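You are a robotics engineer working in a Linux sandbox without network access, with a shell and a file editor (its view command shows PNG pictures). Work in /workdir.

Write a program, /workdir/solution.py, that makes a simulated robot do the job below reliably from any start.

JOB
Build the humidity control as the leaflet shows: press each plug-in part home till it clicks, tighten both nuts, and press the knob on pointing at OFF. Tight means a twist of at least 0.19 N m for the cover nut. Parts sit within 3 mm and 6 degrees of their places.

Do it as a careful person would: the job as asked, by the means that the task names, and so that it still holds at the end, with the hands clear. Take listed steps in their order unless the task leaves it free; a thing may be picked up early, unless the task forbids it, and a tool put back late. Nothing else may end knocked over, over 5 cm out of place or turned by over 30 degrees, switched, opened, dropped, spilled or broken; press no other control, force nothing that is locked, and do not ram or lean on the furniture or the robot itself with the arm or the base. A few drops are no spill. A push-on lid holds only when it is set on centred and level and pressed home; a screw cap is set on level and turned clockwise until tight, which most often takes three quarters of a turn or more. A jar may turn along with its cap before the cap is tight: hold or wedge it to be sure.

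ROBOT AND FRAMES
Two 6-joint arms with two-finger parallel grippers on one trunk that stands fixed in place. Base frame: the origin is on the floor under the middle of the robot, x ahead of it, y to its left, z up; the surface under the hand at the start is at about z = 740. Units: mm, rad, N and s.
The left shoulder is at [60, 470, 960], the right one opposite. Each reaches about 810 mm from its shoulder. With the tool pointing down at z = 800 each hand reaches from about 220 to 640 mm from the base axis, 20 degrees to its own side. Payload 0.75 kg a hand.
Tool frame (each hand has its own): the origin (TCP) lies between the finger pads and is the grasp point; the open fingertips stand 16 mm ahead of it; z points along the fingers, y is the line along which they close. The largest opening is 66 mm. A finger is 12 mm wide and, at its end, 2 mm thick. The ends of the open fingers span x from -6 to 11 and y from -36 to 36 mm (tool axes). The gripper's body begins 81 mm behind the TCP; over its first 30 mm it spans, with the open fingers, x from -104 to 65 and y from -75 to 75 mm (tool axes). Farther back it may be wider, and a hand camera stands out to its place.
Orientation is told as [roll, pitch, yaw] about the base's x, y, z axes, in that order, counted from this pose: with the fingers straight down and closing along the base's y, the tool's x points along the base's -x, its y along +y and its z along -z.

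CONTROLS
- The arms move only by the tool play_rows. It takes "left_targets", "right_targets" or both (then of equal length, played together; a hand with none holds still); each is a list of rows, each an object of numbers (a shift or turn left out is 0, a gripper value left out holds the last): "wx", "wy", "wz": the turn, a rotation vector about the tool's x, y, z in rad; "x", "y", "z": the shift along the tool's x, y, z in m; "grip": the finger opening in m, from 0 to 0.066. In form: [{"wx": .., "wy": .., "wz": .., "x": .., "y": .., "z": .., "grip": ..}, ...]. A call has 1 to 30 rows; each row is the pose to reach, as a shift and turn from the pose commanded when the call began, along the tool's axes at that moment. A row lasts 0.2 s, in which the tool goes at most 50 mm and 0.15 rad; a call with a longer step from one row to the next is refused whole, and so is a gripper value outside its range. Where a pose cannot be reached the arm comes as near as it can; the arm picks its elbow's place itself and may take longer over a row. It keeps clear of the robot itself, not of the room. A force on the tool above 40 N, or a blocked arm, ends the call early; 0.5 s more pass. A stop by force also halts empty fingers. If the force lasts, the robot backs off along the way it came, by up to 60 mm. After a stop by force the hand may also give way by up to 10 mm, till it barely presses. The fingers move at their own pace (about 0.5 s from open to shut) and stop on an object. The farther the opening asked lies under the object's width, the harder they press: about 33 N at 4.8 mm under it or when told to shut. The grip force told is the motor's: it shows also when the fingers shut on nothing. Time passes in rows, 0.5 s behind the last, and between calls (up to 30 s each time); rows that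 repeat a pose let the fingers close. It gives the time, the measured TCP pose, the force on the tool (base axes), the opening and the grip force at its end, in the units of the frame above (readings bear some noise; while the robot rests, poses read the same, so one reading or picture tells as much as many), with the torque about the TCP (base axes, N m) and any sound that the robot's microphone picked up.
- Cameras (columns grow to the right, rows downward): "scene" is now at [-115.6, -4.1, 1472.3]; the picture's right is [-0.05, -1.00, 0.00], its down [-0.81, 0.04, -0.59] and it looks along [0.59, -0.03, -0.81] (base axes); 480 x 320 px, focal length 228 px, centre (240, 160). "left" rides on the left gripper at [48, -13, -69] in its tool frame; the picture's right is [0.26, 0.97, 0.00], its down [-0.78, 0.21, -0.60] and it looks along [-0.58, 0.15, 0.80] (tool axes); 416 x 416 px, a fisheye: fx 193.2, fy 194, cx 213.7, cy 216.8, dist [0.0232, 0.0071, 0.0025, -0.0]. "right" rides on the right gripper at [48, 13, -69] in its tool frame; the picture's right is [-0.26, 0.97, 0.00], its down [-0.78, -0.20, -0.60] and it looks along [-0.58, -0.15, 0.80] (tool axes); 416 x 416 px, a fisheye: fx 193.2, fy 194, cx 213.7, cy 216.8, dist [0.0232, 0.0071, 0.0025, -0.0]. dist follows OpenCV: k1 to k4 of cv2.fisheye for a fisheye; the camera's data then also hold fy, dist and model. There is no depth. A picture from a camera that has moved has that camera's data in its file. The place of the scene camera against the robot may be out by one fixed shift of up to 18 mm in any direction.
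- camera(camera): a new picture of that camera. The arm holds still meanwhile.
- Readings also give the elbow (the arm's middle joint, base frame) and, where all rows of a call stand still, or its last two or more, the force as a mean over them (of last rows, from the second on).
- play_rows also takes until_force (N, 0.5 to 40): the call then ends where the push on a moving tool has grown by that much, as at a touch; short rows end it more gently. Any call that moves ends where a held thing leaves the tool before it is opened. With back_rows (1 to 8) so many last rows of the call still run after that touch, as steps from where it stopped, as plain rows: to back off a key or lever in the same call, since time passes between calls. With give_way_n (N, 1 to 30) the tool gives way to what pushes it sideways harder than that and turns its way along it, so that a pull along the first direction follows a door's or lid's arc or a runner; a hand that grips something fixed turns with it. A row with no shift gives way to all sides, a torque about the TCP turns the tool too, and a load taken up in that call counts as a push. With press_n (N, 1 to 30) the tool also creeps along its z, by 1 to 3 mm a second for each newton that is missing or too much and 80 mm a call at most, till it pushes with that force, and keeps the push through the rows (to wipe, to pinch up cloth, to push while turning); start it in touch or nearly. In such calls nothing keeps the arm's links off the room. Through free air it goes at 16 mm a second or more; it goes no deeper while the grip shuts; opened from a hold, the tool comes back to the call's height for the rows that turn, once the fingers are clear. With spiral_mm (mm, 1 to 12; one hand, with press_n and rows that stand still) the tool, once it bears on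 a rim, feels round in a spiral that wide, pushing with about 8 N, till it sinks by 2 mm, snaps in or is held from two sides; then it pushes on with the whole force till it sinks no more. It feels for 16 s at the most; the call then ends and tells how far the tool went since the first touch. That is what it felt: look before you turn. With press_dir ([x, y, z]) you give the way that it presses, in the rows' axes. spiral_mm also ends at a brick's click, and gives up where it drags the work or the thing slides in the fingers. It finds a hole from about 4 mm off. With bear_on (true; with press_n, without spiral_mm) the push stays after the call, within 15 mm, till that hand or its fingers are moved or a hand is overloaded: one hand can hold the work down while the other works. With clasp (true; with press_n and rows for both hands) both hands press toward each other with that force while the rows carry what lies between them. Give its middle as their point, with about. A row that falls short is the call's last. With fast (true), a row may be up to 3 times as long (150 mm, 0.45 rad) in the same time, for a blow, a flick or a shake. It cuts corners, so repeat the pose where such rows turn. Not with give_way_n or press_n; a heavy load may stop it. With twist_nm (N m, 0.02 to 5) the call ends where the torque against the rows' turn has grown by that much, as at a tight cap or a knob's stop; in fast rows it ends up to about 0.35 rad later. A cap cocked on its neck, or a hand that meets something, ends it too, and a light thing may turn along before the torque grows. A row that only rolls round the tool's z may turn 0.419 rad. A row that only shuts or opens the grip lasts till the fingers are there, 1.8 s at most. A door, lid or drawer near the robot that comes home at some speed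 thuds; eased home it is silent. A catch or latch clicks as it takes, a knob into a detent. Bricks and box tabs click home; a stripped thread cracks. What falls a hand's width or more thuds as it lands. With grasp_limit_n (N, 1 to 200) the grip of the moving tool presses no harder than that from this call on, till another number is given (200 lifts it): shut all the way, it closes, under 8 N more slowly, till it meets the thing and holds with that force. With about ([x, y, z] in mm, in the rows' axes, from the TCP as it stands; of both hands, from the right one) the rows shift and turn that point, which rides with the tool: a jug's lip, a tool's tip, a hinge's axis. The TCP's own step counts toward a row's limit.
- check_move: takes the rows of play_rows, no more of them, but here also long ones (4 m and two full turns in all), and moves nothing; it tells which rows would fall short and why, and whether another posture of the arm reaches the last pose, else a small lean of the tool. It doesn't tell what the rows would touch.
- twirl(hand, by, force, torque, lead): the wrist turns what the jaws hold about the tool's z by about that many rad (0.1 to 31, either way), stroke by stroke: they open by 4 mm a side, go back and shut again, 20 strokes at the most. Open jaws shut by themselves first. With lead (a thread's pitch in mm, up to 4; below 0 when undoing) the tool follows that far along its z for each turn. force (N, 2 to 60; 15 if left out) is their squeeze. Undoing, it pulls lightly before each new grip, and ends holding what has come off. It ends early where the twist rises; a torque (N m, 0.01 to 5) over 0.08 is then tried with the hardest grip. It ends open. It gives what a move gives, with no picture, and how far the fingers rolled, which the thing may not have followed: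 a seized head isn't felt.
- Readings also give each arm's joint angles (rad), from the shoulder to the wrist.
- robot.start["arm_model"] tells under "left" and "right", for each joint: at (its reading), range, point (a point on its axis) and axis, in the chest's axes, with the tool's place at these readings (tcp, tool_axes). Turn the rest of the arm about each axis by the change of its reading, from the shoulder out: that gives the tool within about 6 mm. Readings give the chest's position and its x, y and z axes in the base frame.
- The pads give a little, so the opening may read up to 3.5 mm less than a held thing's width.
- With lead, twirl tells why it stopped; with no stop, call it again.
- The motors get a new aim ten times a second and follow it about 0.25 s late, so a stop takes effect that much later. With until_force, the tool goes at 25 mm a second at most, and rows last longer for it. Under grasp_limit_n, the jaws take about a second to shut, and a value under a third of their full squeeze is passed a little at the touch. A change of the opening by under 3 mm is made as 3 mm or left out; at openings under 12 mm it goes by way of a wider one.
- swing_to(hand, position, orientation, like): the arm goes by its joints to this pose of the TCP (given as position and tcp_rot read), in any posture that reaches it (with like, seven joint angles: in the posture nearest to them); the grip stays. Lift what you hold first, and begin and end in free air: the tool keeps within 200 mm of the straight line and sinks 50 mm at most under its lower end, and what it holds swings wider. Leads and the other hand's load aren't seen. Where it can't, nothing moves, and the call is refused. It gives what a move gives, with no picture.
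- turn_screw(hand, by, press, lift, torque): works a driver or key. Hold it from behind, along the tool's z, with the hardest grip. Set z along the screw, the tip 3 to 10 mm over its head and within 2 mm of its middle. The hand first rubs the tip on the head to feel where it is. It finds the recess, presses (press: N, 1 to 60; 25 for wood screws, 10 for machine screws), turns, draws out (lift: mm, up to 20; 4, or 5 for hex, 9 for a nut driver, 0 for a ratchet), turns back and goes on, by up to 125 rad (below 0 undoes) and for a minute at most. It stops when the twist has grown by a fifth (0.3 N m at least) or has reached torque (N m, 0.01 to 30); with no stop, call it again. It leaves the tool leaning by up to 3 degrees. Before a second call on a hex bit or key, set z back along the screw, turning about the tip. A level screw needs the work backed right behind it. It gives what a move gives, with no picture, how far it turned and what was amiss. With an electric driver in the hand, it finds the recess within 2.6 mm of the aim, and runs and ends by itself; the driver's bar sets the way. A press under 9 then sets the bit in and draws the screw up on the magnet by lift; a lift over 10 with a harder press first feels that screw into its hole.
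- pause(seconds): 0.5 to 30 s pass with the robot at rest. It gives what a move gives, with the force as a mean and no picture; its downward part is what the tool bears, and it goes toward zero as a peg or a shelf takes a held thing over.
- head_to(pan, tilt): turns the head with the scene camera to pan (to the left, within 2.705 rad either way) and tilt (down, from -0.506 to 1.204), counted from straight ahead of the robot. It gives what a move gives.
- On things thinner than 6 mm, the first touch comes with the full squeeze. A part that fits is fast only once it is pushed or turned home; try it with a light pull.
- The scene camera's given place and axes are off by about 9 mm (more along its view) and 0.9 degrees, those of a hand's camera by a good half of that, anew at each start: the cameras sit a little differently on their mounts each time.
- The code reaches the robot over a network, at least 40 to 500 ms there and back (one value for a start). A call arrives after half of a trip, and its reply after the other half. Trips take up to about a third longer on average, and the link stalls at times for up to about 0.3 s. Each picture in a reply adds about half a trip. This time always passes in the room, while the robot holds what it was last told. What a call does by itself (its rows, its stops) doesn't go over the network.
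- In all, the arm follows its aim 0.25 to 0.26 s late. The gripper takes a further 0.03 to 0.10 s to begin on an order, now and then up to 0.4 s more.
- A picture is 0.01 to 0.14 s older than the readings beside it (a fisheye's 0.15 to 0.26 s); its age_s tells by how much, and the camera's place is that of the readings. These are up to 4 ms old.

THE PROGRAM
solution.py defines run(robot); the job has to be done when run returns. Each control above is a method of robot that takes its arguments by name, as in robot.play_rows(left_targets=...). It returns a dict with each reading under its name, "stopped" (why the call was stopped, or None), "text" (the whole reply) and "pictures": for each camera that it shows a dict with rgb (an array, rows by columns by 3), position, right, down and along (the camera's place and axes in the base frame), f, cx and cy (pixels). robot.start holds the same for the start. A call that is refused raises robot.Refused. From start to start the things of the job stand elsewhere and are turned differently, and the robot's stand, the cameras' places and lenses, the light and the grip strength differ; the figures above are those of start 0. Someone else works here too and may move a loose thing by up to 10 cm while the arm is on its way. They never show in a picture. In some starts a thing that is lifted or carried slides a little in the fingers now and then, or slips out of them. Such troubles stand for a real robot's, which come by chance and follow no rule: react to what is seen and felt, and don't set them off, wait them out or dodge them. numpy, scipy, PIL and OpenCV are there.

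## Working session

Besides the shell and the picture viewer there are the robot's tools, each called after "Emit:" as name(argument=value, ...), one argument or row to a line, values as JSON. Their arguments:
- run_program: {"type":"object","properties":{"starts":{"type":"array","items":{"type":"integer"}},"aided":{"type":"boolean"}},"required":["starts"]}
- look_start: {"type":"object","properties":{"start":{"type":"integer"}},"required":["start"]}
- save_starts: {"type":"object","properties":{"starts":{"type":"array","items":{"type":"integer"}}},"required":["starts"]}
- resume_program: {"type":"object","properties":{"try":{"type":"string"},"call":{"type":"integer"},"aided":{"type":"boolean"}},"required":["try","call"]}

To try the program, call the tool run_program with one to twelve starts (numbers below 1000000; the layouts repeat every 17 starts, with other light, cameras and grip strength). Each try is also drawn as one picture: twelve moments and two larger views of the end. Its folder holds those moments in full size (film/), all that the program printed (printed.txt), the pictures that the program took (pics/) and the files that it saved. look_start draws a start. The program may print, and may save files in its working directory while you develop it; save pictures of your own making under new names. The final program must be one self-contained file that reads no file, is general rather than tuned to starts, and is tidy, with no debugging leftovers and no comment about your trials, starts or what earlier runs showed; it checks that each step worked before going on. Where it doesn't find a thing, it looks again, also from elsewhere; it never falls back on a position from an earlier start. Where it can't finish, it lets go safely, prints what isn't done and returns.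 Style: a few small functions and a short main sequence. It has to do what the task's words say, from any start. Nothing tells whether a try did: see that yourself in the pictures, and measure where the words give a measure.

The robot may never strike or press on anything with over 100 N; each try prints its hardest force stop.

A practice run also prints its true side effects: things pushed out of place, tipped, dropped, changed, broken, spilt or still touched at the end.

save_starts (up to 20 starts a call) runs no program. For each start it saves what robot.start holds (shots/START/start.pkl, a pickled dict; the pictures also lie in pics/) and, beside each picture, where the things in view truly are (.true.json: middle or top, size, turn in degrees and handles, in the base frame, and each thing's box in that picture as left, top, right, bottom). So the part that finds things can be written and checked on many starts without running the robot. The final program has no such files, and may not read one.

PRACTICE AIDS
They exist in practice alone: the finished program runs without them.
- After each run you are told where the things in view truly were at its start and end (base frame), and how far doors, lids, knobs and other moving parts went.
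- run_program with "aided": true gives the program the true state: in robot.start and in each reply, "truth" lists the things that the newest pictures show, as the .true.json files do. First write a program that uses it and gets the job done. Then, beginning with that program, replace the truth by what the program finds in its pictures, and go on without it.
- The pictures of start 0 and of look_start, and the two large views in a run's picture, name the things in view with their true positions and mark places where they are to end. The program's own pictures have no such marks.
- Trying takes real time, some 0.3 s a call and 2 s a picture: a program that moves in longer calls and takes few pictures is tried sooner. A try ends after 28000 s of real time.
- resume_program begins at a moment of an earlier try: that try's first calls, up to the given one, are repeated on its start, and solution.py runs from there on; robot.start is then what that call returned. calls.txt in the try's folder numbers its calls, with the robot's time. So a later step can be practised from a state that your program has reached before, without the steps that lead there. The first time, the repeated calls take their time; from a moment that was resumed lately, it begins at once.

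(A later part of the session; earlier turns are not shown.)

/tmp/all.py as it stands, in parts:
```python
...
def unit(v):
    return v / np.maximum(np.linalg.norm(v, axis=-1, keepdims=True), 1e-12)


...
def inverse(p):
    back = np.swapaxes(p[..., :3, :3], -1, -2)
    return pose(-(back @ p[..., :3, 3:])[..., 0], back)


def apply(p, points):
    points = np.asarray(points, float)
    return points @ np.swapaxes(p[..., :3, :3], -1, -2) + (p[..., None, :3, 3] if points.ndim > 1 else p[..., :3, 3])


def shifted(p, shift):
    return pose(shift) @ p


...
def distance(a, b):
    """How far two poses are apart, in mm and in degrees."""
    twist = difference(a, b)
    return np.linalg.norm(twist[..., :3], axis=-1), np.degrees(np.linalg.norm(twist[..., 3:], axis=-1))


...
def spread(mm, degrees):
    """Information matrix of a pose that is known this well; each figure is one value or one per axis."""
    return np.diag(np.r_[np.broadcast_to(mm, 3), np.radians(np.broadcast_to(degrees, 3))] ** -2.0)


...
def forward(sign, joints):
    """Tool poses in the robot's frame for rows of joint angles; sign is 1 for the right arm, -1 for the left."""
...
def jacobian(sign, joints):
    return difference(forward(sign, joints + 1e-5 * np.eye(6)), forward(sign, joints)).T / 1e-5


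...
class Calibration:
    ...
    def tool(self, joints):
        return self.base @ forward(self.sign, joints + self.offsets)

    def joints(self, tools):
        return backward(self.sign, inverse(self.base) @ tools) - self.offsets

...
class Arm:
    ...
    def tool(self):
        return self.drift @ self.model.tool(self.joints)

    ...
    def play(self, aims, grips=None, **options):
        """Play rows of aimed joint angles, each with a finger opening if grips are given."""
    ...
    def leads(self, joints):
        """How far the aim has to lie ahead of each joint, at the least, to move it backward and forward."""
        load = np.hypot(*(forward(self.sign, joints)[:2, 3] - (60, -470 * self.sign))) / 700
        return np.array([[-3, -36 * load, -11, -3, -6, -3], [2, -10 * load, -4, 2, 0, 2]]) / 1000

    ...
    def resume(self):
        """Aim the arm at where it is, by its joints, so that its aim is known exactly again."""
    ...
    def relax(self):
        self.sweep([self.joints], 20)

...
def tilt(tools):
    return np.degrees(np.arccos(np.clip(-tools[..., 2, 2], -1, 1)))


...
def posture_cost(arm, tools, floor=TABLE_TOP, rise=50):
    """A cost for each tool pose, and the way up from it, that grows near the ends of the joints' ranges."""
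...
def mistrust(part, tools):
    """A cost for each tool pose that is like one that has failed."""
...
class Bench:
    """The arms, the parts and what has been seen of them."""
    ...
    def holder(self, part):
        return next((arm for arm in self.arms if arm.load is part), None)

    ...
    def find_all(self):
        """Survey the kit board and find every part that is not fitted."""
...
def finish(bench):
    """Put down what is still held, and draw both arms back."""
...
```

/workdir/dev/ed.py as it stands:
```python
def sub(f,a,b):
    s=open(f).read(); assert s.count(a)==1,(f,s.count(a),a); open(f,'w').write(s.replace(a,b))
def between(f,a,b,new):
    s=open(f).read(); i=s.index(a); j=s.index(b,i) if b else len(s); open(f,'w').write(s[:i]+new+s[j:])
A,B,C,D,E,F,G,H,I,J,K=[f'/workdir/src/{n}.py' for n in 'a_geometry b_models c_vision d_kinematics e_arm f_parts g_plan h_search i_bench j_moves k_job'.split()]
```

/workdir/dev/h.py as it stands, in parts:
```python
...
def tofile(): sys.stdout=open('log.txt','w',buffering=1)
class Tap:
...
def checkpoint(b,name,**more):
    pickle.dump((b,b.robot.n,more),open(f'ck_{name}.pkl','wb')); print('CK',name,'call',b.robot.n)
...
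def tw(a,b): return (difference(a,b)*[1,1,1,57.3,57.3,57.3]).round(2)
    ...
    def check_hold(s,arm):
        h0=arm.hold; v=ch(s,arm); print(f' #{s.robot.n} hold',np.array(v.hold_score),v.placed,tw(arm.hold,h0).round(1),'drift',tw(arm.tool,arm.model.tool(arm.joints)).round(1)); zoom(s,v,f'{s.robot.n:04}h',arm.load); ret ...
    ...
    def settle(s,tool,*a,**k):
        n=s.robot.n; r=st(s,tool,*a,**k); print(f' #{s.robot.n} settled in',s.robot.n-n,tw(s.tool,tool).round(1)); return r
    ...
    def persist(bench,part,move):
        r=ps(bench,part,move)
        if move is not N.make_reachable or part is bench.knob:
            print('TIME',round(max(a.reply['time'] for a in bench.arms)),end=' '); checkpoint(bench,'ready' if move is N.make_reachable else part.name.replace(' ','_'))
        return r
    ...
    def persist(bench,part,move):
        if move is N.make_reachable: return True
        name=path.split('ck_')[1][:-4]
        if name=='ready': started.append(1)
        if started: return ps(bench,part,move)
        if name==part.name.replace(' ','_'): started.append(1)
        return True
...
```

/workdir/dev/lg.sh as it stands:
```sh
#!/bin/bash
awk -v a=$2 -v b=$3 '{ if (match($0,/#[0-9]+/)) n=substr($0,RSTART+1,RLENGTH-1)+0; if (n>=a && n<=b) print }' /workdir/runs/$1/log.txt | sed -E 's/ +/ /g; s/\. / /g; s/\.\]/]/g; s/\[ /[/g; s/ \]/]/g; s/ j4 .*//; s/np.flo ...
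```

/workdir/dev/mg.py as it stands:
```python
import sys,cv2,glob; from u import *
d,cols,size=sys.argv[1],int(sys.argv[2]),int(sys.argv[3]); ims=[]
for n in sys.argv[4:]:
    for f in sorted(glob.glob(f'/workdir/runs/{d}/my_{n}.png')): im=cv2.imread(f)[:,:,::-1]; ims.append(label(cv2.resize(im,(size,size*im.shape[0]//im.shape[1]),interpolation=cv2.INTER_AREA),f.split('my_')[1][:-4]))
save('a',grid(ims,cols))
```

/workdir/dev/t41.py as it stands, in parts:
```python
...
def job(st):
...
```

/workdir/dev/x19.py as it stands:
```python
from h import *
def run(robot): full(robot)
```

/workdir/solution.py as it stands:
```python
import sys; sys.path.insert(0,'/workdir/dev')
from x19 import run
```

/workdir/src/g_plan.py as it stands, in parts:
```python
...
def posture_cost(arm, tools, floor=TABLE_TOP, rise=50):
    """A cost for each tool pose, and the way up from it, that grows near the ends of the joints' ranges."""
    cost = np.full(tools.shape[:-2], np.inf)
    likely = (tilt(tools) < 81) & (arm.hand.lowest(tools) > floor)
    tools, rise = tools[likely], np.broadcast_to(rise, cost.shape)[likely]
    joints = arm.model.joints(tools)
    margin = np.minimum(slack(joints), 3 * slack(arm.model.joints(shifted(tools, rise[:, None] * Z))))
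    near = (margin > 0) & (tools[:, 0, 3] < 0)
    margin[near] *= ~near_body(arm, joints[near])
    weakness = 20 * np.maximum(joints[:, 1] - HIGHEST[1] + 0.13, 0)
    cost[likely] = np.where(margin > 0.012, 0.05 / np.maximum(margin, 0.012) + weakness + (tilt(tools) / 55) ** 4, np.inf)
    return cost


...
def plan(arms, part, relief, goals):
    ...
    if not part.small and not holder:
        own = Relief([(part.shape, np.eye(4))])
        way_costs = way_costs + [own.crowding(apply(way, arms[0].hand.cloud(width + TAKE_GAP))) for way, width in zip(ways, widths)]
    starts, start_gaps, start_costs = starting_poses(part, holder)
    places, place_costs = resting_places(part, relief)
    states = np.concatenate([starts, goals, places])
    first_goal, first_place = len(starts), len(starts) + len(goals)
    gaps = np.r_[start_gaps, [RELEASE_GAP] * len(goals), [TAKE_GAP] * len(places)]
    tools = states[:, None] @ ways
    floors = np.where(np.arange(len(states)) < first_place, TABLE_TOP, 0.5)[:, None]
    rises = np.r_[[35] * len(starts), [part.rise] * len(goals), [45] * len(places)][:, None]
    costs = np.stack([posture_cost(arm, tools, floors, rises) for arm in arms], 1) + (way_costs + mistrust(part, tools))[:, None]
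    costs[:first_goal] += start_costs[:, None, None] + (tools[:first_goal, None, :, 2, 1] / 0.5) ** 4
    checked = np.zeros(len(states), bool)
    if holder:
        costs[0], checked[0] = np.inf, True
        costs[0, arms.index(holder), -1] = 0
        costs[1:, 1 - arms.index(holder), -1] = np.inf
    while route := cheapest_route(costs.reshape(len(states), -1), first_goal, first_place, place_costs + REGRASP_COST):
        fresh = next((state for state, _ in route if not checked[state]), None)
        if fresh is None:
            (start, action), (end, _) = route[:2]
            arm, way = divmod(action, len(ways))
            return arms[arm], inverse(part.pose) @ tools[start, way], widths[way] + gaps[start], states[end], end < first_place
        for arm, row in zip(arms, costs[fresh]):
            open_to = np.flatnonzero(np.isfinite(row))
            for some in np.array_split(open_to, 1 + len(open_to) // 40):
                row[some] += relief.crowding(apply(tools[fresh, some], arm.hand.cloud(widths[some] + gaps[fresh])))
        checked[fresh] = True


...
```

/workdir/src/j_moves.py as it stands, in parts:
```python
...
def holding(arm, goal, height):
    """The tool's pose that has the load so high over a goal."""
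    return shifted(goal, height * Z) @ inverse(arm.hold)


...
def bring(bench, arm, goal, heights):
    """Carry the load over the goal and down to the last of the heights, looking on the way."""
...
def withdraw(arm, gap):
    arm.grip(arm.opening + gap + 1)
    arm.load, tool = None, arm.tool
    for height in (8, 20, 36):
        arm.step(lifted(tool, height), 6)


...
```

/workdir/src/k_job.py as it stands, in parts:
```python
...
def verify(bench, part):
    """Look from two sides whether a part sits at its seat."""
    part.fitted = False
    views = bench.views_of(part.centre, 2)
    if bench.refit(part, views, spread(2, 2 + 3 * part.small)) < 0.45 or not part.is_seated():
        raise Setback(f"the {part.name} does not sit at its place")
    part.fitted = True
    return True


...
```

```bash
cd /workdir; cat dev/n.py | head -30; cat dev/t58.py; ls runs | tail -12; dev/lg.sh 034_start24 168 260 170
```

```text
"final-style code plus dev helpers"
import glob,pickle,json,time
for f in sorted(glob.glob('/workdir/src/[a-y]_*.py')): exec(compile(open(f).read(),f,'exec'))
from u import load_pic,save,grid,label,bright
import u
np.set_printoptions(precision=2,suppress=True,linewidth=170)
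def truth(st):
    T={}
    for c in['scene','left','right']:
        for t in json.load(open(f'/workdir/shots/{st%17}/pics/000_{c}.true.json'))['things']:
            if not any(t['centre']==o['centre'] for o in T.get(t['name'],[])): T.setdefault(t['name'],[]).append(t)
    return T
def kit_of(st): return np.array([*truth(st)['control kit board'][0]['centre'][:2],752])
def as_pic(v):
    return dict(rgb=v.rgb.astype(np.uint8),position=v.camera[:3,3],right=v.camera[:3,0],down=v.camera[:3,1],along=v.camera[:3,2],f=v.focal[0],fy=v.focal[1],cx=v.centre[0],cy=v.centre[1],dist=v.dist,model='fisheye' if v.dist is not None else None)
def draw(view,things,s=2,others=[],sp=3):
    im=np.ascontiguousarray(cv2.resize(view.rgb,None,fx=s,fy=s,interpolation=cv2.INTER_CUBIC).clip(0,255).astype(np.uint8))
    for sh,at in things:
        i,px,ac,st,ew=visible_edges(view,sh,at,[t for t in things+others if t[1] is not at],sp)
        for p in px: cv2.circle(im,tuple(np.round(((p+.5)*s-.5)*8).astype(int)),6,(255,0,255),-1,cv2.LINE_AA,3)
    return im
def overlay(v,things,c,half,n=260):
    w=View(u.virt(as_pic(v),c,half,n)); im=np.ascontiguousarray(w.rgb.clip(0,255).astype(np.uint8))
    for s,at in things:
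        i,px,ac,st,ew=visible_edges(v,s,at,[],1.2)
        for p in w.project(apply(at,s.points[i])): cv2.circle(im,tuple(np.round(np.clip(p,-99,999)*8).astype(int)),5,(255,0,255),-1,cv2.LINE_AA,3)
    return im
STARTS=list(range(17))+[17,20,34,1000]
from n import *
import re
P={p.name:p for p in all_parts()[1]+all_parts()[3]+[all_parts()[4]]}
num=lambda s:np.array([float(x) for x in s.split()])
for f in sorted(glob.glob('/workdir/runs/02[0-3]*/log.txt')+glob.glob('/workdir/runs/03[2-9]*/log.txt')):
    name=None; L=open(f).read().split('\n'); last=None
    for i,l in enumerate(L):
        m=re.match(r'#\d+ PLAN (.*) (left|right) held tilts \S+ (\S+)',l)
        if m: name,arm,tl=m.groups()
        m=re.search(r'settled in \d+ \[(.*)\]',l)
        if m: last=num(m[1])
        m=re.search(r'push 4 \[(.*?)\] went \[(.*?)\] at \[(.*?)\]',l)
        if m and name in P:
            at=num(m[3])-P[name].seat[:3,3]; w=num(m[2])[:3]; s=''
            for k in L[i+1:i+4]:
                q=re.search(r'seek .* load at \[(.*?)\]',k)
                if q: s=f'seek-> {(num(q[1])-P[name].seat[:3,3]).round(1)}'; break
            print(f[14:25],f'{name:12}',arm[0],tl,'settle',last[:3],'landed',(at-w).round(1),'push',num(m[1]),w,s)
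028_start13
029_start13
030_start13
031_start13
032_start13
033_start13
034_start17
034_start20
034_start22
034_start24
034_start25
034_start32
#168 PLAN purple fuse left [-104 116 4] tilts 0.0 0.0 pinch [-0 0 12] [0 0 -1] cam up 0.0 o 33 sl 0.57 [-35 256 4]
 #172 confirm purple fuse ((0.75), (0.67)) True [0.2 0 0.1 -0.2 0.2 1.3]
 #175 settled in 0 [0.1 -0.2 1.2 0.1 -0.1 0.2]
 #176 grip [0] 22.7 moved [0.3 -0.2 -0.5]
 #179 hold [0.75 0.76] True [-0.6 0.2 0 -0.2 2.5 -0.3] drift [-0.5 0.6 0.1 0 0.1 0.2]
#179 PLAN purple fuse left held tilts 0.0 3.0 pinch [-1 -1 12] [0 0 -1] cam up -0.0 o 32 sl 0.59 [-35 256 4]
 #184 hold [0.65 0.65] True [-0.3 0 0.4 -0 -3 0.7] drift [-0.4 -0.1 0.2 0 0 -0]
 #185 settled in 1 [-0.1 0.2 0.7 -0.2 -0.1 -0.1]
 #186 hold [0.66 0.66] True [-0 -0 0.2 0.1 -1.2 -0] drift [-0.4 -0.1 -0.2 0 -0 -0]
 #187 settled in 1 [-0.9 0 0.5 -0.2 -0.1 0]
 #189 settled in 2 [0.4 0.4 -0.2 -0 -0.3 -0.2]
 #191 grip [32.7] 32.8 moved [0.1 -0.1 0]
 #195 confirm purple fuse ((0.84), (0.75)) True [-0.4 0.3 -0.2 0 0.1 -0.5]
#195 PLAN purple fuse left [-46 249 4] tilts 35.0 55.0 pinch [-2 -0 14] [-0 1 -0] cam up -0.8 o 31 sl 0.33 True
 #199 confirm purple fuse ((0.86), (0.73)) True [0.2 -0 0.3 -0.1 -0.1 -0.5]
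 #203 settled in 1 [0.2 -0.2 0 -0.3 0.3 -0.1]
 #204 grip [0] 20.6 moved [-0.4 -0.3 -0.8]
 #207 hold [0.82 0.83] True [-0 -0.3 -0.7 -0.1 0.7 -0] drift [-0.3 0.2 -0 0.2 0 -0.1]
#207 PLAN purple fuse left held tilts 34.0 56.0 pinch [-2 0 14] [0 1 -0] cam up -0.8 o 30 sl 0.33 True
 #212 hold [0.69 0.69] True [-0.4 0.2 0.7 1.4 -0.8 -0.4] drift [-0.3 0.8 0.4 -0 -0.1 -0]
 #213 settled in 1 [-0.8 0.7 -0.9 0 0 -0.4]
 #214 hold [0.68 0.7] True [0.4 -0.1 -0.6 -2 1.5 0.4] drift [-0.2 0.6 0.1 0 -0.1 -0.1]
 #215 settled in 1 [0.9 -0.4 0.9 -0 0.5 0.4]
 #216 settled in 1 [0.7 -0.2 0.3 -0 0.6 0.3]
 #219 push 4 [-3 2 2] went [2.2 -0.1 1.6 -0.4 -0.5 -0.1] at [45.4 58.2 22.8]
 #220 row 3 : it sank and bears again, or is held from two sides {'the left went': [6.3, 4.0, -6.5]} [-1.98, 0.98, 9.17]
 #221 seek (4,) {} went [7.4 3.3 -7.7 0.3 -0.7 -0.8] load at [53.1 61.5 15.2]
 #222 push 16 [1 0 14] went [0.1 0.1 0.1 0 0 -0.2] at [53.2 61.6 15.3]
 #223 push 27 [-5 5 31] went [0.4 0 -0.1 0.2 0.1 -0.3] at [53.6 61.6 15.2]
 #224 push 36 [-2 1 35] went [-0 0.1 -0 -0.1 0 -0] at [53.6 61.7 15.2]
 #225 row 3 : the force on the tool passed its limit at 44 N (the readings are from after the stop) {} None
 #225 push 46 [-0 -0 0] went [0.1 -0.9 -0.4 0.2 0.1 -0.4] at [53.6 60.9 14.7]
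 #227 hold [0.26 0.29] True [0 0 0 0 0 0] drift [-0.2 0.4 0.1 0 -0.2 -0]
 #228 grip [26.8] 25.3 moved [-0.7 -1.5 2.4]
 #237 settled in 1 [0.7 0.4 0.9 0.2 0 0]
 #238 push 16 [-3 1 16] went [-2.9 1.1 -8.6 0.5 0.5 0.1] at [45.2 61.7 34.9]
 #239 row 5 : the force on the tool passed its limit at 40 N (the readings are from after the stop) {} [-8.59, 4.23, 19.85]
 #239 push 27 [-9 4 20] went [-8.7 2.9 -15.3 1.2 2.2 -0] at [35.9 64.9 19.5]
purple fuse: the purple fuse did not click
 #243 grip [6] 6.1 moved [-0.1 -0 0.1]
#256 FOUND 3 views [('purple fuse', [57.0, 51.0, 22.0])]
#256 PLAN purple fuse NONE [57 51 22]
purple fuse: the purple fuse is out of reach
 #258 grip [71.9] 65.9 moved [0.2 -0.1 0.2]
```

```bash
cd /workdir; dev/lg.sh 034_start25 102 420 170 | grep -v "grip \|PLAN\|confirm" | head -120
```

```text
#102 VERIFY circuit board [0.5 -0.4 1.5 -0.5 -0.5 0]
TIME 200 CK circuit_board call 102
circuit board: done
 #111 settled in 1 [0.5 0.5 -0.9 -0.1 -0 -0]
 #115 hold [0.55 0.62] True [0.1 0.6 -0.4 0.4 0.7 -0.7] drift [-0.3 0 -0.2 0 0 -0]
 #120 hold [0.73 0.73] True [0.2 -0.4 0 -1.3 1.9 0.4] drift [-0.2 0.5 0.4 0.1 -0.1 -0]
 #123 settled in 3 [0.3 0.5 -0.7 0.1 -0.1 0.1]
 #124 hold [0.72 0.72] True [-0 0.1 0.1 -0 -0.1 0.1] drift [-0 0.2 -0 0 -0.1 -0.1]
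 #126 settled in 2 [-0 0.7 -1.6 0 0.1 -0]
 #128 settled in 2 [-0.4 -0.4 -1.1 -0 0.4 0.1]
 #143 settled in 1 [0.5 -0.8 -0.1 0.1 -0.2 -0.2]
 #147 hold [0.77 0.76] True [-1.9 0.2 -0.2 -0 0.3 -0.6] drift [-0.3 0.3 -0.2 -0 0 0.2]
 #152 hold [0.83 0.84] True [-0 -0.4 0.3 -0 -0.8 2.5] drift [-0.6 -0.2 1.1 -0.1 -0.2 0]
 #153 settled in 1 [0.3 1 -0.9 -0 0.3 0.2]
 #154 hold [0.84 0.86] True [0.3 0.1 -0.2 -0.4 0.2 -0.5] drift [-1 0.2 0.1 0 -0.2 0]
 #156 settled in 2 [-1 -0.1 -1.6 0.1 0.1 0]
 #159 settled in 3 [0.9 0.6 -0.1 -0.1 -0.2 0.1]
 #162 push 4 [-3 4 3] went [0.2 -0.2 -0 -0.1 -0.4 -0.3] at [42.9 28.2 20.7]
 #163 row 3 : it sank and bears again, or is held from two sides {'the left went': [-0.8, 1.6, -5.0], 'heard': 'snap'} [-1.33, 1.8, 9.45]
 #164 seek (4,) {} went [-0.9 1.6 -5 -3 -0.8 0.1] load at [42.3 28.7 16.4]
TIME 317 CK red_fuse call 169
red fuse: done
 #178 settled in 2 [0.6 -0.5 -0.5 -0 -0.1 0.1]
 #182 hold [0.71 0.7] True [0.5 -0.2 0.4 1.6 0.2 2.7] drift [1.4 -0.7 -0.5 -0.1 -0.1 0.1]
 #186 hold [0.65 0.76] True [-0.3 0.6 3.1 0.9 3 -2] drift [1.9 -1.4 0.7 -0.1 -0.1 -0.1]
 #189 settled in 3 [0.8 -1.1 1 -0.7 -0.7 0.2]
 #190 hold [0.8 0.79] True [-1 -0.3 0.1 1 -1.6 0.1] drift [1.2 -1.4 -0.6 -0 -0 -0]
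 #191 settled in 1 [-0.2 0.8 -1 0.2 -0 0.3]
 #191 settled in 0 [-0.2 0.8 -1 0.2 -0 0.3]
 #194 push 4 [-9 7 4] went [0.2 0 -0 -0.1 0.1 0] at [43.6 61.2 16.2]
 #195 push 16 [2 0 19] went [0.4 -0 -0.2 -0.3 0.2 0.1] at [43.8 61 16]
 #196 push 27 [-1 1 27] went [0 0.1 -0.1 0 -0.1 -0.1] at [43.9 61.1 15.9]
 #197 push 36 [1 -0 36] went [0.3 0 -0.2 -0 -0 0.1] at [44.3 61.2 15.7]
 #198 row 5 : the force on the tool passed its limit at 40 N (the readings are from after the stop) {} [7.3, -6.25, 37.74]
 #198 push 46 [7 -6 38] went [-0.2 -0.2 0.1 -0.2 0.1 0.1] at [44 60.9 15.8]
 #200 {'the left went': [0.0, -1.5, -3.9]} [-2.34, 1.85, 8.91]
 #201 seek (4,) {} went [2.9 -9.9 -5 -0.4 -1.4 3] load at [48.4 49.7 15.5]
 #202 push 16 [-5 4 16] went [0.2 0.2 -0.1 0 0.3 0.1] at [48.4 50 15.4]
 #203 push 27 [0 -1 26] went [-0.1 0.2 0.1 -0.1 -0.2 -0] at [48.4 50.1 15.5]
 #204 push 36 [-2 1 34] went [0.1 0.1 -0.1 -0.1 0.1 0.2] at [48.5 50.1 15.3]
 #205 row 3 : the force on the tool passed its limit at 42 N (the readings are from after the stop) {} [13.01, -10.97, 37.75]
 #205 push 46 [13 -11 38] went [-0.4 -0.2 -0.1 0 -0.1 -0.1] at [48 49.8 15.2]
 #207 hold [0.69 0.71] True [0.9 0.3 0.4 -0.9 0.5 -0.4] drift [0.8 -0.8 -0.8 -0 -0 -0]
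 #221 settled in 4 [-0.7 -1.6 -3.4 -0.5 0.2 -0]
 #222 push 16 [-0 0 3] went [-8 -9.6 -17 -2.3 2 -0.2] at [37.7 50.5 21.6]
 #223 push 27 [-1 0 27] went [0.2 0.1 -0.5 -0.3 -0.2 -0] at [38 50.5 21.1]
 #224 row 6 : the force on the tool passed its limit at 40 N (the readings are from after the stop) {} [2.91, 3.4, 37.74]
 #224 push 36 [3 3 38] went [-2.7 2.7 -0 0.1 0 0.3] at [35.3 53.3 21.1]
purple fuse: the purple fuse did not click
#241 FOUND 3 views [('purple fuse', [59.0, 58.0, 29.0])]
 #248 settled in 1 [0.6 -0.6 0.3 -0 -0 0]
 #252 hold [0.69 0.58] True [2.4 -1.5 -1.6 1.8 7.2 -2.4] drift [1 -0.4 -0.9 -0.1 -0 -0]
 #256 hold [0.65 0.5] True [-1 0.7 0.8 -0.9 -4.6 1.4] drift [0.7 0.4 -0.3 -0 -0 0]
 #259 settled in 3 [0 0.2 -1.3 0.2 0.3 -0]
 #260 hold [0.5 0.5] True [-1 0 0.8 1.1 -3.1 -0.3] drift [0.8 -0.1 -0.1 -0.2 -0 0]
 #263 settled in 3 [1 -0.9 1.3 -0.6 -0.4 -0.3]
 #264 settled in 1 [-0.4 0 -0.4 -0.2 0 -0.1]
 #267 push 4 [4 -7 5] went [-0.1 -0.2 0 -0 -0.3 -0.1] at [43.7 59.1 22]
 #268 row 3 : it sank and bears again, or is held from two sides {'the left went': [-0.5, 1.0, -5.8], 'heard': 'snap'} [-1.46, 1.32, 8.41]
 #269 seek (4,) {} went [-0.6 0.4 -5.2 -0.1 -1.8 -0.2] load at [44.1 59.5 16.8]
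TIME 513 CK purple_fuse call 274
purple fuse: done
 #287 settled in 5 [-0.4 1.1 1.7 0.1 -0 0.1]
 #291 hold [0.64 0.64] True [0.2 0.6 -1 -0.1 -0.1 0.3] drift [0.9 -1 -0.3 -0 -0 -0.2]
 #295 hold [0.71 0.72] True [0.1 0.2 1.1 -0.6 1 -0.4] drift [-0.1 -0.9 0.6 0 -0 -0.1]
 #298 settled in 3 [1.5 1.4 0.2 0 -0.2 -0.1]
 #299 hold [0.71 0.71] True [-0.2 -0 0.1 0.5 -0.5 0] drift [-0.5 -0.8 -0.4 -0 0 -0]
 #301 settled in 2 [-0.8 0.1 -0.8 0.2 0.1 -0.2]
 #301 settled in 0 [-0.8 0.1 -0.8 0.2 0.1 -0.2]
 #316 settled in 1 [0.4 -0.2 -0.6 -0.5 -0.3 0.1]
 #320 hold [0.79 0.79] True [-0.4 0.4 -0.4 0.5 -0.3 -0.3] drift [0.1 -0.3 -0.3 -0 0.1 -0.1]
 #324 hold [0.77 0.81] True [0.5 0.2 -0.9 -0.5 3 0] drift [1 -0.2 0.7 0.1 0.1 -0]
 #327 settled in 3 [0.1 0.8 -0.4 -0.4 0.1 0.2]
 #328 hold [0.79 0.8] True [-0.3 -0 0.1 0.1 -0.6 0.1] drift [0.3 -0.2 1 -0.2 0.1 0]
 #329 settled in 1 [0.2 0.5 0.7 0.4 0.1 -0.2]
 #329 settled in 0 [0.2 0.5 0.7 0.4 0.1 -0.2]
 #332 push 4 [-2 -3 1] went [2.7 2.9 3.8 0.8 -0.7 -0.2] at [45.1 -42.7 26.4]
 #333 {'the right went': [1.3, -0.7, -0.2]} [-1.32, 0.12, 9.51]
 #334 seek (4,) {} went [3.9 1.9 -3.5 0.1 -1.2 -0.3] load at [49.6 -40.8 23.1]
 #335 push 16 [0 -0 16] went [-0 1.1 -0.1 0.2 -0 0.3] at [49.6 -39.5 23]
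 #336 push 27 [-2 -2 29] went [0.3 0 -0.1 0 0 0.1] at [49.9 -39.4 22.9]
 #337 push 36 [-2 -0 36] went [0.1 0.1 -0.1 -0 -0.2 0.2] at [50.1 -39.4 22.8]
 #338 row 3 : the force on the tool passed its limit at 42 N (the readings are from after the stop) {} None
 #338 push 46 [-1 -1 0] went [-0.1 0.4 -0.2 0 0.1 0.2] at [50 -38.9 22.6]
 #340 hold [0.78 0.78] True [-0.3 -0.3 -0.3 0.6 0.5 -0.2] drift [0 -0.6 0.5 -0.3 -0 0.1]
sensor: the sensor did not go in
 #346 hold [0.83 0.78] True [-0.3 -0 -0.2 -0.1 -0.2 -0.2] drift [0.2 -0.4 0.2 0.1 0 0]
 #347 settled in 1 [-0.1 -0.5 -0.3 0.1 0.2 0.1]
 #348 hold [0.81 0.81] True [0.1 -0 -0.1 -0.1 0.2 -0.2] drift [0.3 -0.6 -0.2 0 0 0]
 #350 settled in 2 [0.8 0.1 0.6 -0.1 0 -0.1]
 #350 settled in 0 [0.8 0.1 0.6 -0.1 0 -0.1]
 #353 push 4 [-8 -7 6] went [-0.1 0.2 0 -0 -0 0] at [42.1 -46.7 21.2]
 #354 row 3 : it sank and bears again, or is held from two sides {'the right went': [-3.9, -2.7, -6.0], 'heard': 'snap'} [-1.39, -1.4, 9.4]
 #355 seek (4,) {} went [-3.6 -2.6 -5.7 1.4 -3.9 0] load at [40.7 -48.5 16.2]
TIME 684 CK sensor call 360
sensor: done
 #368 settled in 1 [0.8 0 0.2 -0 -0.2 -0.2]
 #372 hold [0.69 0.69] True [-1.1 -0 -1 0.3 -2.1 0.8] drift [1.1 -0.3 -0.2 0 0 0.1]
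 #377 hold [0.77 0.77] True [-0.1 0.2 0.2 0.6 0.6 -0.2] drift [1.3 -0.5 0.4 -0 0 -0]
 #379 settled in 2 [-0 0.4 -0.5 -0.2 -0.1 -0.2]
 #380 hold [0.76 0.76] True [-0.3 0.1 0.3 -0.6 0.2 0.1] drift [1.1 -0.3 -0.7 0 -0 -0.1]
 #381 settled in 1 [0.7 -0.4 1.1 -0.2 -0.1 -0.1]
 #381 settled in 0 [0.7 -0.4 1.1 -0.2 -0.1 -0.1]
first relay: the first relay is not where it was
#407 FOUND 3 views [('first relay', [-44.0, 262.0, 11.0])]
 #416 settled in 1 [-0.7 0.8 -0.6 0.1 0.1 0.2]
 #420 hold [0.75 0.76] True [-0.9 0.2 -0.4 0.3 -1.3 0.2] drift [1 -0.3 -0.7 0.1 0 -0]
```

```bash
cd /workdir/dev; export OMP_NUM_THREADS=1 OPENBLAS_NUM_THREADS=1; ./lg.sh 034_start25 169 182 200 | head; python mg.py 034_start25 4 330 0173c 0182h 0186h 0190h 0207h 0252h 0256h 0260h; ls ../runs/034_start25 | grep -E "my_01[6-9]|my_02[0-6]"
```

```text
#169 PLAN purple fuse left [-95 145 12] tilts 30.0 30.0 pinch [0 0 14] [-1 -0 -0] cam up 0.5 o 18 sl 0.15 True
 #173 confirm purple fuse ((0.72), (0.39)) True [-1 0.3 -0.1 -0 0.9 0.8]
 #178 settled in 2 [0.6 -0.5 -0.5 -0 -0.1 0.1]
 #179 grip [0] 7.9 moved [-0.2 1.6 -0.8]
 #182 hold [0.71 0.7] True [0.5 -0.2 0.4 1.6 0.2 2.7] drift [1.4 -0.7 -0.5 -0.1 -0.1 0.1]
#182 PLAN purple fuse left held tilts 30.0 30.0 pinch [0 0 14] [-1 -0 0] cam up 0.5 o 17 sl 0.12 True
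my_0173c.png
my_0182h.png
my_0186h.png
my_0190h.png
my_0207h.png
my_0244c.png
my_0252h.png
my_0256h.png
my_0260h.png
```

View /workdir/v/a.png

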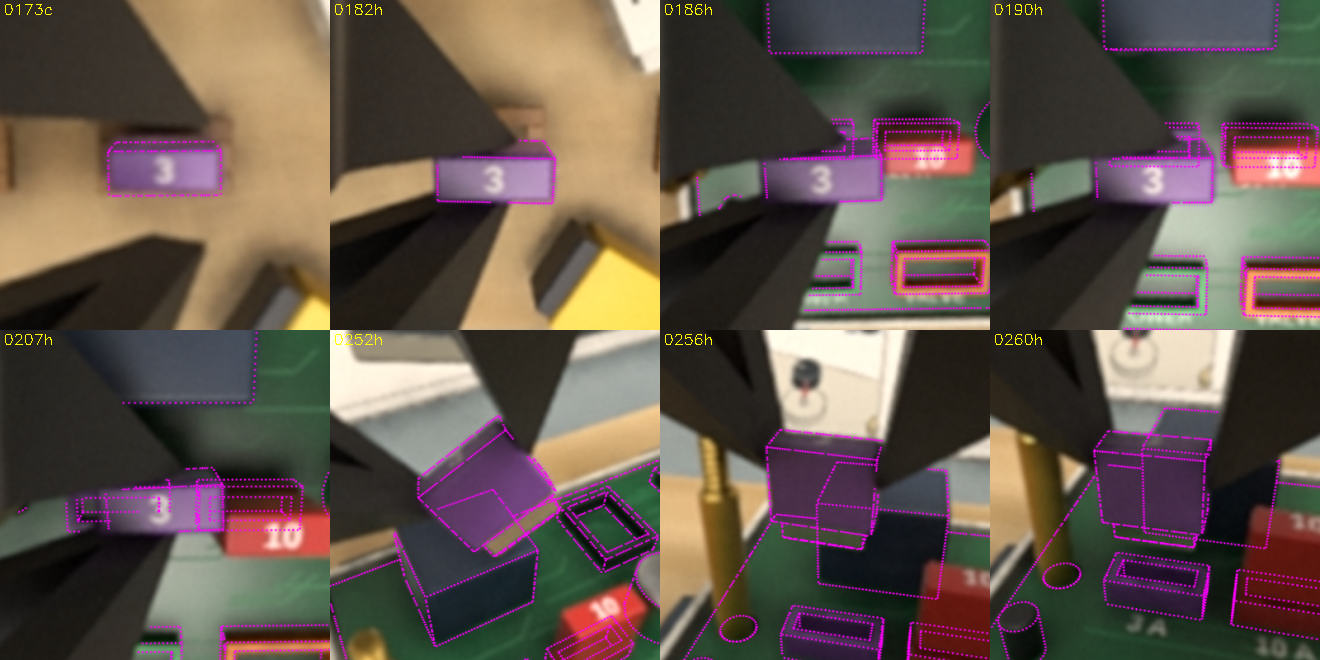

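```bash
cd /workdir/dev; export OMP_NUM_THREADS=1 OPENBLAS_NUM_THREADS=1; python t58.py | sed -E 's/ +/ /g; s/\[ /[/g; s/ \]/]/g; s/\. / /g' | cut -c1-170 | tail -42; grep -h VERIFY ../runs/03[0-4]*/log.txt
```

```text
023_start13 sensor l 51.0 settle [-0.2 -0.3 0.7] landed [1.2 -1.9 4.8] push [-4 7 4.] [-0.1 -0 0.2] seek-> [0.8 0.6 1.]
023_start13 first relay l 51.0 settle [0.3 -0 0.3] landed [1.8 -0.1 4.9] push [-4 3 4.] [0 0 0.] seek-> [1.1 0.5 1.6]
023_start13 second relay r 29.0 settle [0.1 0.5 0.5] landed [-0.4 0.6 3.6] push [-10 -10 0.] [0.7 -0.2 -0.2] 
023_start13 green plug l 49.0 settle [0.5 -0.1 0.3] landed [1.1 -2 5.8] push [-3 3 4.] [0.2 -0.2 0.] seek-> [2 0.3 3.7]
023_start13 orange plug l 61.0 settle [-0.3 0.3 0.3] landed [0.7 -0.6 5.8] push [-3 6 5.] [0.6 0 -0.2] seek-> [0.2 1 0.6]
023_start13 blue plug r 40.0 settle [-2.6 1.4 0.6] landed [0.7 -0.3 4.5] push [-6 -7 5.] [0 0.2 0.1] seek-> [0.2 -0.2 1.4]
023_start13 grey plug l 60.0 settle [0.1 0.2 -0.2] landed [0.6 -1.6 6.] push [-3 5 2.] [0.6 -0.1 0.2] seek-> [0.9 0 3.]
032_start13 left nut r 52.0 settle [0.7 0.4 2.] landed [0.7 1.3 10.6] push [-6 -9 5.] [0 0 0.] seek-> [0.3 0.5 4.4]
032_start13 right nut r 20.0 settle [-0.5 0 -1.8] landed [-0.4 0.6 4.4] push [1 2 8.] [0.3 -0.2 -0.8] 
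033_start13 knob l 22.0 settle [0.9 -0.7 -0.2] landed [3.7 -0.4 8.3] push [1 0 6.] [0.7 -0.4 -0.2] seek-> [-1 0.3 -3.2]
034_start24 red fuse l 59.0 settle [0.1 -0.3 0.8] landed [0.7 -1.2 4.9] push [-9 8 2.] [0.1 -0.2 -0.2] seek-> [1.6 -1.3 0.6]
034_start24 purple fuse l 56.0 settle [0.7 -0.2 0.3] landed [0.2 -1.7 5.6] push [-3 2 2.] [2.2 -0.1 1.6] seek-> [10.1 1.5 -0.4]
034_start25 red fuse l 45.0 settle [0.9 0.6 -0.1] landed [-0.3 -1.6 5.1] push [-3 4 3.] [0.2 -0.2 -0.] seek-> [-0.7 -1.3 0.8]
034_start25 purple fuse l 30.0 settle [-0.2 0.8 -1.] landed [0.4 1.2 0.6] push [-9 7 4.] [0.2 0 -0.] 
034_start25 purple fuse l 37.0 settle [-0.4 0 -0.4] landed [0.8 -0.7 6.4] push [4 -7 5.] [-0.1 -0.2 0.] seek-> [1.1 -0.5 1.2]
034_start25 sensor r 50.0 settle [0.2 0.5 0.7] landed [1.4 2.4 7.] push [-2 -3 1.] [2.7 2.9 3.8] seek-> [8.6 7.2 7.5]
034_start25 sensor r 53.0 settle [0.8 0.1 0.6] landed [1.2 1.1 5.6] push [-8 -7 6.] [-0.1 0.2 0.] seek-> [-0.3 -0.5 0.6]
034_start25 first relay r 44.0 settle [-0.1 0.6 -0.2] landed [1.5 1.7 6.2] push [-5 -4 5.] [0.2 -0 -0.2] seek-> [2.8 2.3 4.3]
034_start25 second relay r 29.0 settle [0.4 -0.7 -0.] landed [2.2 -0.6 4.7] push [5 1 7.] [-0 -0.2 0.] seek-> [2.1 0.2 0.5]
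034_start25 green plug r 49.0 settle [-0.1 0.2 -0.] landed [1.1 1.8 6.] push [-3 -4 4.] [0.1 -0 0.1] seek-> [0.8 -2.3 4.2]
034_start25 orange plug r 44.0 settle [-0.1 1.8 -0.1] landed [0.8 2.3 5.] push [-2 -3 3.] [0.1 0.6 -0.2] seek-> [-8 1.4 4.9]
034_start25 orange plug r 36.0 settle [-0 0.6 -0.9] landed [1.6 0.8 4.9] push [-3 -3 2.] [0 1.9 0.6] seek-> [-2.8 -3.2 4.4]
034_start25 orange plug r 14.0 settle [2.1 -0.3 2.2] landed [2 1.2 5.2] push [0 -1 6.] [0 0.1 -0.] seek-> [1.7 -1.5 2.2]
034_start25 blue plug r 61.0 settle [-0.5 0.8 -1.3] landed [0.9 1.4 6.] push [-3 -4 2.] [-0.1 0.2 0.1] seek-> [-1.1 0 3.6]
034_start25 grey plug r 11.0 settle [0.4 -0 0.2] landed [1.7 1.3 5.6] push [1 0 2.] [0.8 1.4 -0.2] seek-> [2 -1.7 3.7]
034_start25 left nut r 29.0 settle [0.6 0.1 -1.8] landed [1.7 0.5 10.1] push [-3 -4 4.] [0.2 0.2 0.3] seek-> [-2.5 20.5 1.7]
034_start25 left nut l 50.0 settle [0.3 0.4 -1.3] landed [1.2 -1.9 9.8] push [-5 3 4.] [-0.1 -0 -0.] seek-> [-0.5 -0.5 4.2]
034_start25 right nut r 58.0 settle [0.8 -0 0.5] landed [0.1 -0.2 3.8] push [-4 -2 6.] [0.1 0 0.] 
034_start25 right nut r 38.0 settle [-0 0.3 -2.3] landed [1.6 1 5.7] push [-0 0 6.] [0.8 -0.4 -0.3] 
034_start25 right nut r 38.0 settle [-0.7 0.2 -0.8] landed [0.9 -0.1 5.8] push [-1 -0 6.] [0.1 0.1 -0.] 
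034_start25 knob r 19.0 settle [0.7 0.4 0.3] landed [0.1 1.3 1.6] push [-2 -2 5.] [0.1 -0 -0.1] 
#137 VERIFY circuit board [ 0.6 -0.2  0.5 -0.1 -1.   0. ]
#102 VERIFY circuit board [ 0.5 -0.4  1.5 -0.5 -0.5  0. ]
#796 VERIFY cover [ 0.   0.7 -0.1 -0.1  0.3  0. ]
#1305 VERIFY knob [-0.2 -0.4  0.4 -1.3 -2.7  2.4]
```

```bash
cd /workdir; cp -r src bak/src_w7a; cd dev; export OMP_NUM_THREADS=1 OPENBLAS_NUM_THREADS=1
cat > /tmp/e1.py <<'E'
from ed import *
between(G,"    tools = states[:, None] @ ways\n","    checked = np.zeros",'''    costs = np.empty((len(states), len(arms), len(ways)), np.float32)
    for i, state in enumerate(states):
        tools, floor = state @ ways, TABLE_TOP if i < first_place else 0.5
        rise = 35 if i < first_goal else part.rise if i < first_place else 45
        costs[i] = [posture_cost(arm, tools, floor, rise) + way_costs + mistrust(part, tools) for arm in arms]
        if i < first_goal:
            costs[i] += start_costs[i] + (tools[:, 2, 1] / 0.5) ** 4
''')
sub(G,"inverse(part.pose) @ tools[start, way], widths","inverse(part.pose) @ states[start] @ ways[way], widths")
sub(G,"apply(tools[fresh, some], arm.hand","apply(states[fresh] @ ways[some], arm.hand")
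sub(G,"    tools, rise = tools[likely], np.broadcast_to(rise, cost.shape)[likely]\n","    tools = tools[likely]\n")
sub(G,"shifted(tools, rise[:, None] * Z)","shifted(tools, rise * Z)")
sub(K,"    part.fitted = True\n    return True","    part.pose, part.fitted = part.seat, True\n    return True")
E
python /tmp/e1.py 2>&1 || PYTHONPATH=. python /tmp/e1.py; cat t41.py
```

```text
Traceback (most recent call last):
  File "/tmp/e1.py", line 1, in <module>
    from ed import *
ModuleNotFoundError: No module named 'ed'
from h import *
def load(st):
    b,V=survey_of(st); P=pickle.load(open(f'poses_{st}.pkl','rb'))
    for p in b.parts:
        if p.name in P: p.pose,p.information=P[p.name]
    for a in b.arms: a.load=None
    if st==0: b.nuts[0].pose=b.nuts[0].flipped
    return b
def goals_of(b,p): return p.seat@p.twins
def job(st):
    cv2.setNumThreads(1); b=load(st); out=f'{st}: '; t=time.time()
    for p in b.parts[1:]:
        G=goals_of(b,p); s=''; worst=0
        for k in range(5):
            r=b.relief(p); m=plan(b.arms,p,r,G)
            if m is None: s+=' NONE'; worst=99; break
            arm,g,o,to,ok=m
            c=[posture_cost(arm,(x@g)[None],rise=35)[0] for x in(p.pose,to)]+[r.crowding(apply(p.pose@g,arm.hand.cloud(o)))]
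            worst=max(worst,max(c[:2])/2,max(c[2:])/2.5); s+=f' {arm.name[0]}{tilt(p.pose@g):.0f}>{tilt(to@g):.0f}({",".join("%.0f"%x for x in c)})'; p.pose=to
            if ok: break
        p.pose=G[0]
        if worst>1.01 or k>1: out+=p.name+s+'; '
        elif k: out+=p.name[:3]+'+ '
    return out+f'{time.time()-t:.0f}s'
if __name__=='__main__':
    from multiprocessing import Pool
    for o in Pool(2).imap(job,[int(a) for a in sys.argv[1:]] or range(17)): print(o)
```

```bash
cd /workdir/dev; export OMP_NUM_THREADS=1 OPENBLAS_NUM_THREADS=1
cat > x20.py <<'E'
from h import *
def slopes_at(arm):
    s=jacobian(arm.sign,arm.joints); lever=forward(arm.sign,arm.joints)[:3,:3]@arm.hold[:3,3]
    s[:3]+=np.cross(s[3:].T,lever).T; return s
def shove(arm,force):
    lead=-force*slopes_at(arm)[2]/1000/STIFFNESS; bk,fw=arm.leads(arm.joints)
    aim=np.minimum(arm.joints+lead+np.select([lead<-1e-3,lead>1e-3],[bk,fw],(bk+fw)/2),HIGHEST-0.002)
    arm.play(arm.between(arm.aim,aim,10)+[aim]*3)
def wiggle(arm,force,radius,gap,stretch=1.0):
    s=slopes_at(arm); bk,fw=arm.leads(arm.joints)
    down=np.linalg.solve(s,[0,0,-gap,0,0,0]); lead=-force*s[2]/1000/STIFFNESS
    W=spread(0.05,0.5); inv=np.linalg.solve(s.T@W@s+np.diag([1e4,1e12,1e4,1e4,1e4,1e4]),s.T@W)
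    out=unit((forward(arm.sign,arm.joints)[:3,3]-(60,-470*arm.sign,0))*(1,1,0)); side=np.cross(Z,out)
    k=np.arange(27); r=radius*np.minimum((k+3)/26,1); d=(r*np.cos(k*np.pi/3))[:,None]*-out+(stretch*r*np.sin(k*np.pi/3))[:,None]*side
    ways=np.vstack([np.zeros((3,6)),d@inv[:,:3].T]); dw=np.diff(ways,axis=0,prepend=0*ways[:1])
    fr=np.select([dw<-2e-4,dw>2e-4],[bk,fw],(bk+fw)/2); fr[:,1]=fw[1]
    ramp=np.minimum(np.arange(1,31)/3,1)[:,None]
    arm.play(np.minimum(arm.joints+ramp*(down+lead)+ways+fr,HIGHEST-0.002))
def builtin(arm,tilted,width):
    s=slopes_at(arm); c=-(s[:3]/STIFFNESS)@s[2] if tilted else -Z
    with contextlib.suppress(Setback):
        arm.play([arm.aim]*3,press_n=8,press_dir=(unit(c)@forward(arm.sign,arm.aim)[:3,:3]).tolist(),spiral_mm=width)
    arm.resume()
def at(arm,goal): return tw(arm.tool@arm.hold,goal).round(1)
def trial(b,arm,goal,kind,off):
    g=shifted(goal,off); part=arm.load
    arm.settle(holding(arm,goal,18),2,3,2.5); b.check_hold(arm)
    arm.settle(holding(arm,g,11),1.0,3,2); v=b.check_hold(arm)
    arm.settle(holding(arm,g,7.6),0.5,6,2.5); p0=at(arm,goal); arm.heard=''; gap=p0[2]-5.6
    if kind=='A': wiggle(arm,3,0,gap)
    if kind=='B': wiggle(arm,2,3,gap,1.4)
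    if kind=='C': wiggle(arm,4.5,3,gap,1.8)
    if kind=='D': builtin(arm,True,3)
    if kind=='E': builtin(arm,False,3)
    p1=at(arm,goal); level=0
    with contextlib.suppress(Setback):
        for f in (10,20,30,38):
            if 'snap' not in arm.heard and np.hypot(*at(arm,goal)[:2])<4: level=f; shove(arm,f)
    ok='snap' in arm.heard; F=arm.force[2]; shove(arm,1); p2=at(arm,goal)
    print('TRIAL',b.robot.n,part.name.replace(' ','_'),arm.name[0],round(float(tilt(arm.tool))),kind,off[:2].round(1),p0,p1[:3],p2,int(ok),level,round(F),max(v.hold_score))
    with contextlib.suppress(Setback):
        for f in (4,10,17,24,31):
            if at(arm,goal)[2]<p2[2]+5: shove(arm,-f)
    arm.relax()
    if at(arm,goal)[2]<p2[2]+4.5: print('STUCK'); return True
def run(robot):
    tofile(); b=Bench(Tap(robot)); old=N.press_home; rng=np.random.default_rng(int(abs(b.arms[0].joints[0])*1e4))
    def press_home(bench,arm,goal):
        part=arm.load; bring(bench,arm,goal,(32,18))
        todo=part.__dict__.setdefault('todo',[('ABCDE'[i%5],1.5*(i//5)) for i in rng.permutation(10)])
        while todo:
            kind,r=todo.pop(); a=rng.uniform(0,7)
            if trial(bench,arm,goal,kind,r*np.array([np.cos(a),np.sin(a),0])):
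                part.pose,part.fitted=goal,True; return withdraw(arm,RELEASE_GAP)
            if distance(arm.hold,arm.first_hold)[1]>12: break
        old(bench,arm,goal)
    N.press_home=press_home
    if not persist(b,b.pcb,fit_large) if b.find_all() is None else 0: return
    checkpoint(b,'circuit_board')
    for i in (0,2,3,6):
        p=b.plug_ins[i]; print(p.name,persist(b,p,fit_plug_in)); checkpoint(b,p.name.replace(' ','_'))
        if b.holder(p): break
    finish(b)
E
/usr/bin/time -v python t41.py 0 3 2>&1 | grep -E "^[0-9]|Maxim|Error|Trace" ; cd ..; sed -i 's/from x[0-9]* import/from x20 import/' solution.py
```

```text
(no output)
```

```bash
cd /workdir/dev; export OMP_NUM_THREADS=1 OPENBLAS_NUM_THREADS=1; timeout 550 python - <<'E'
from t41 import *
import resource
print(job(3), resource.getrusage(resource.RUSAGE_SELF).ru_maxrss/1e3)
E
```

```text
3: red+ sen+ first relay l55>35(2,0,0) r15>15(0,0,0) r30>60(0,6,0); sec+ gre+ orange plug r25>65(2,4,0); left nut r50>50(1,3,0); kno+ 22s 220.788
```

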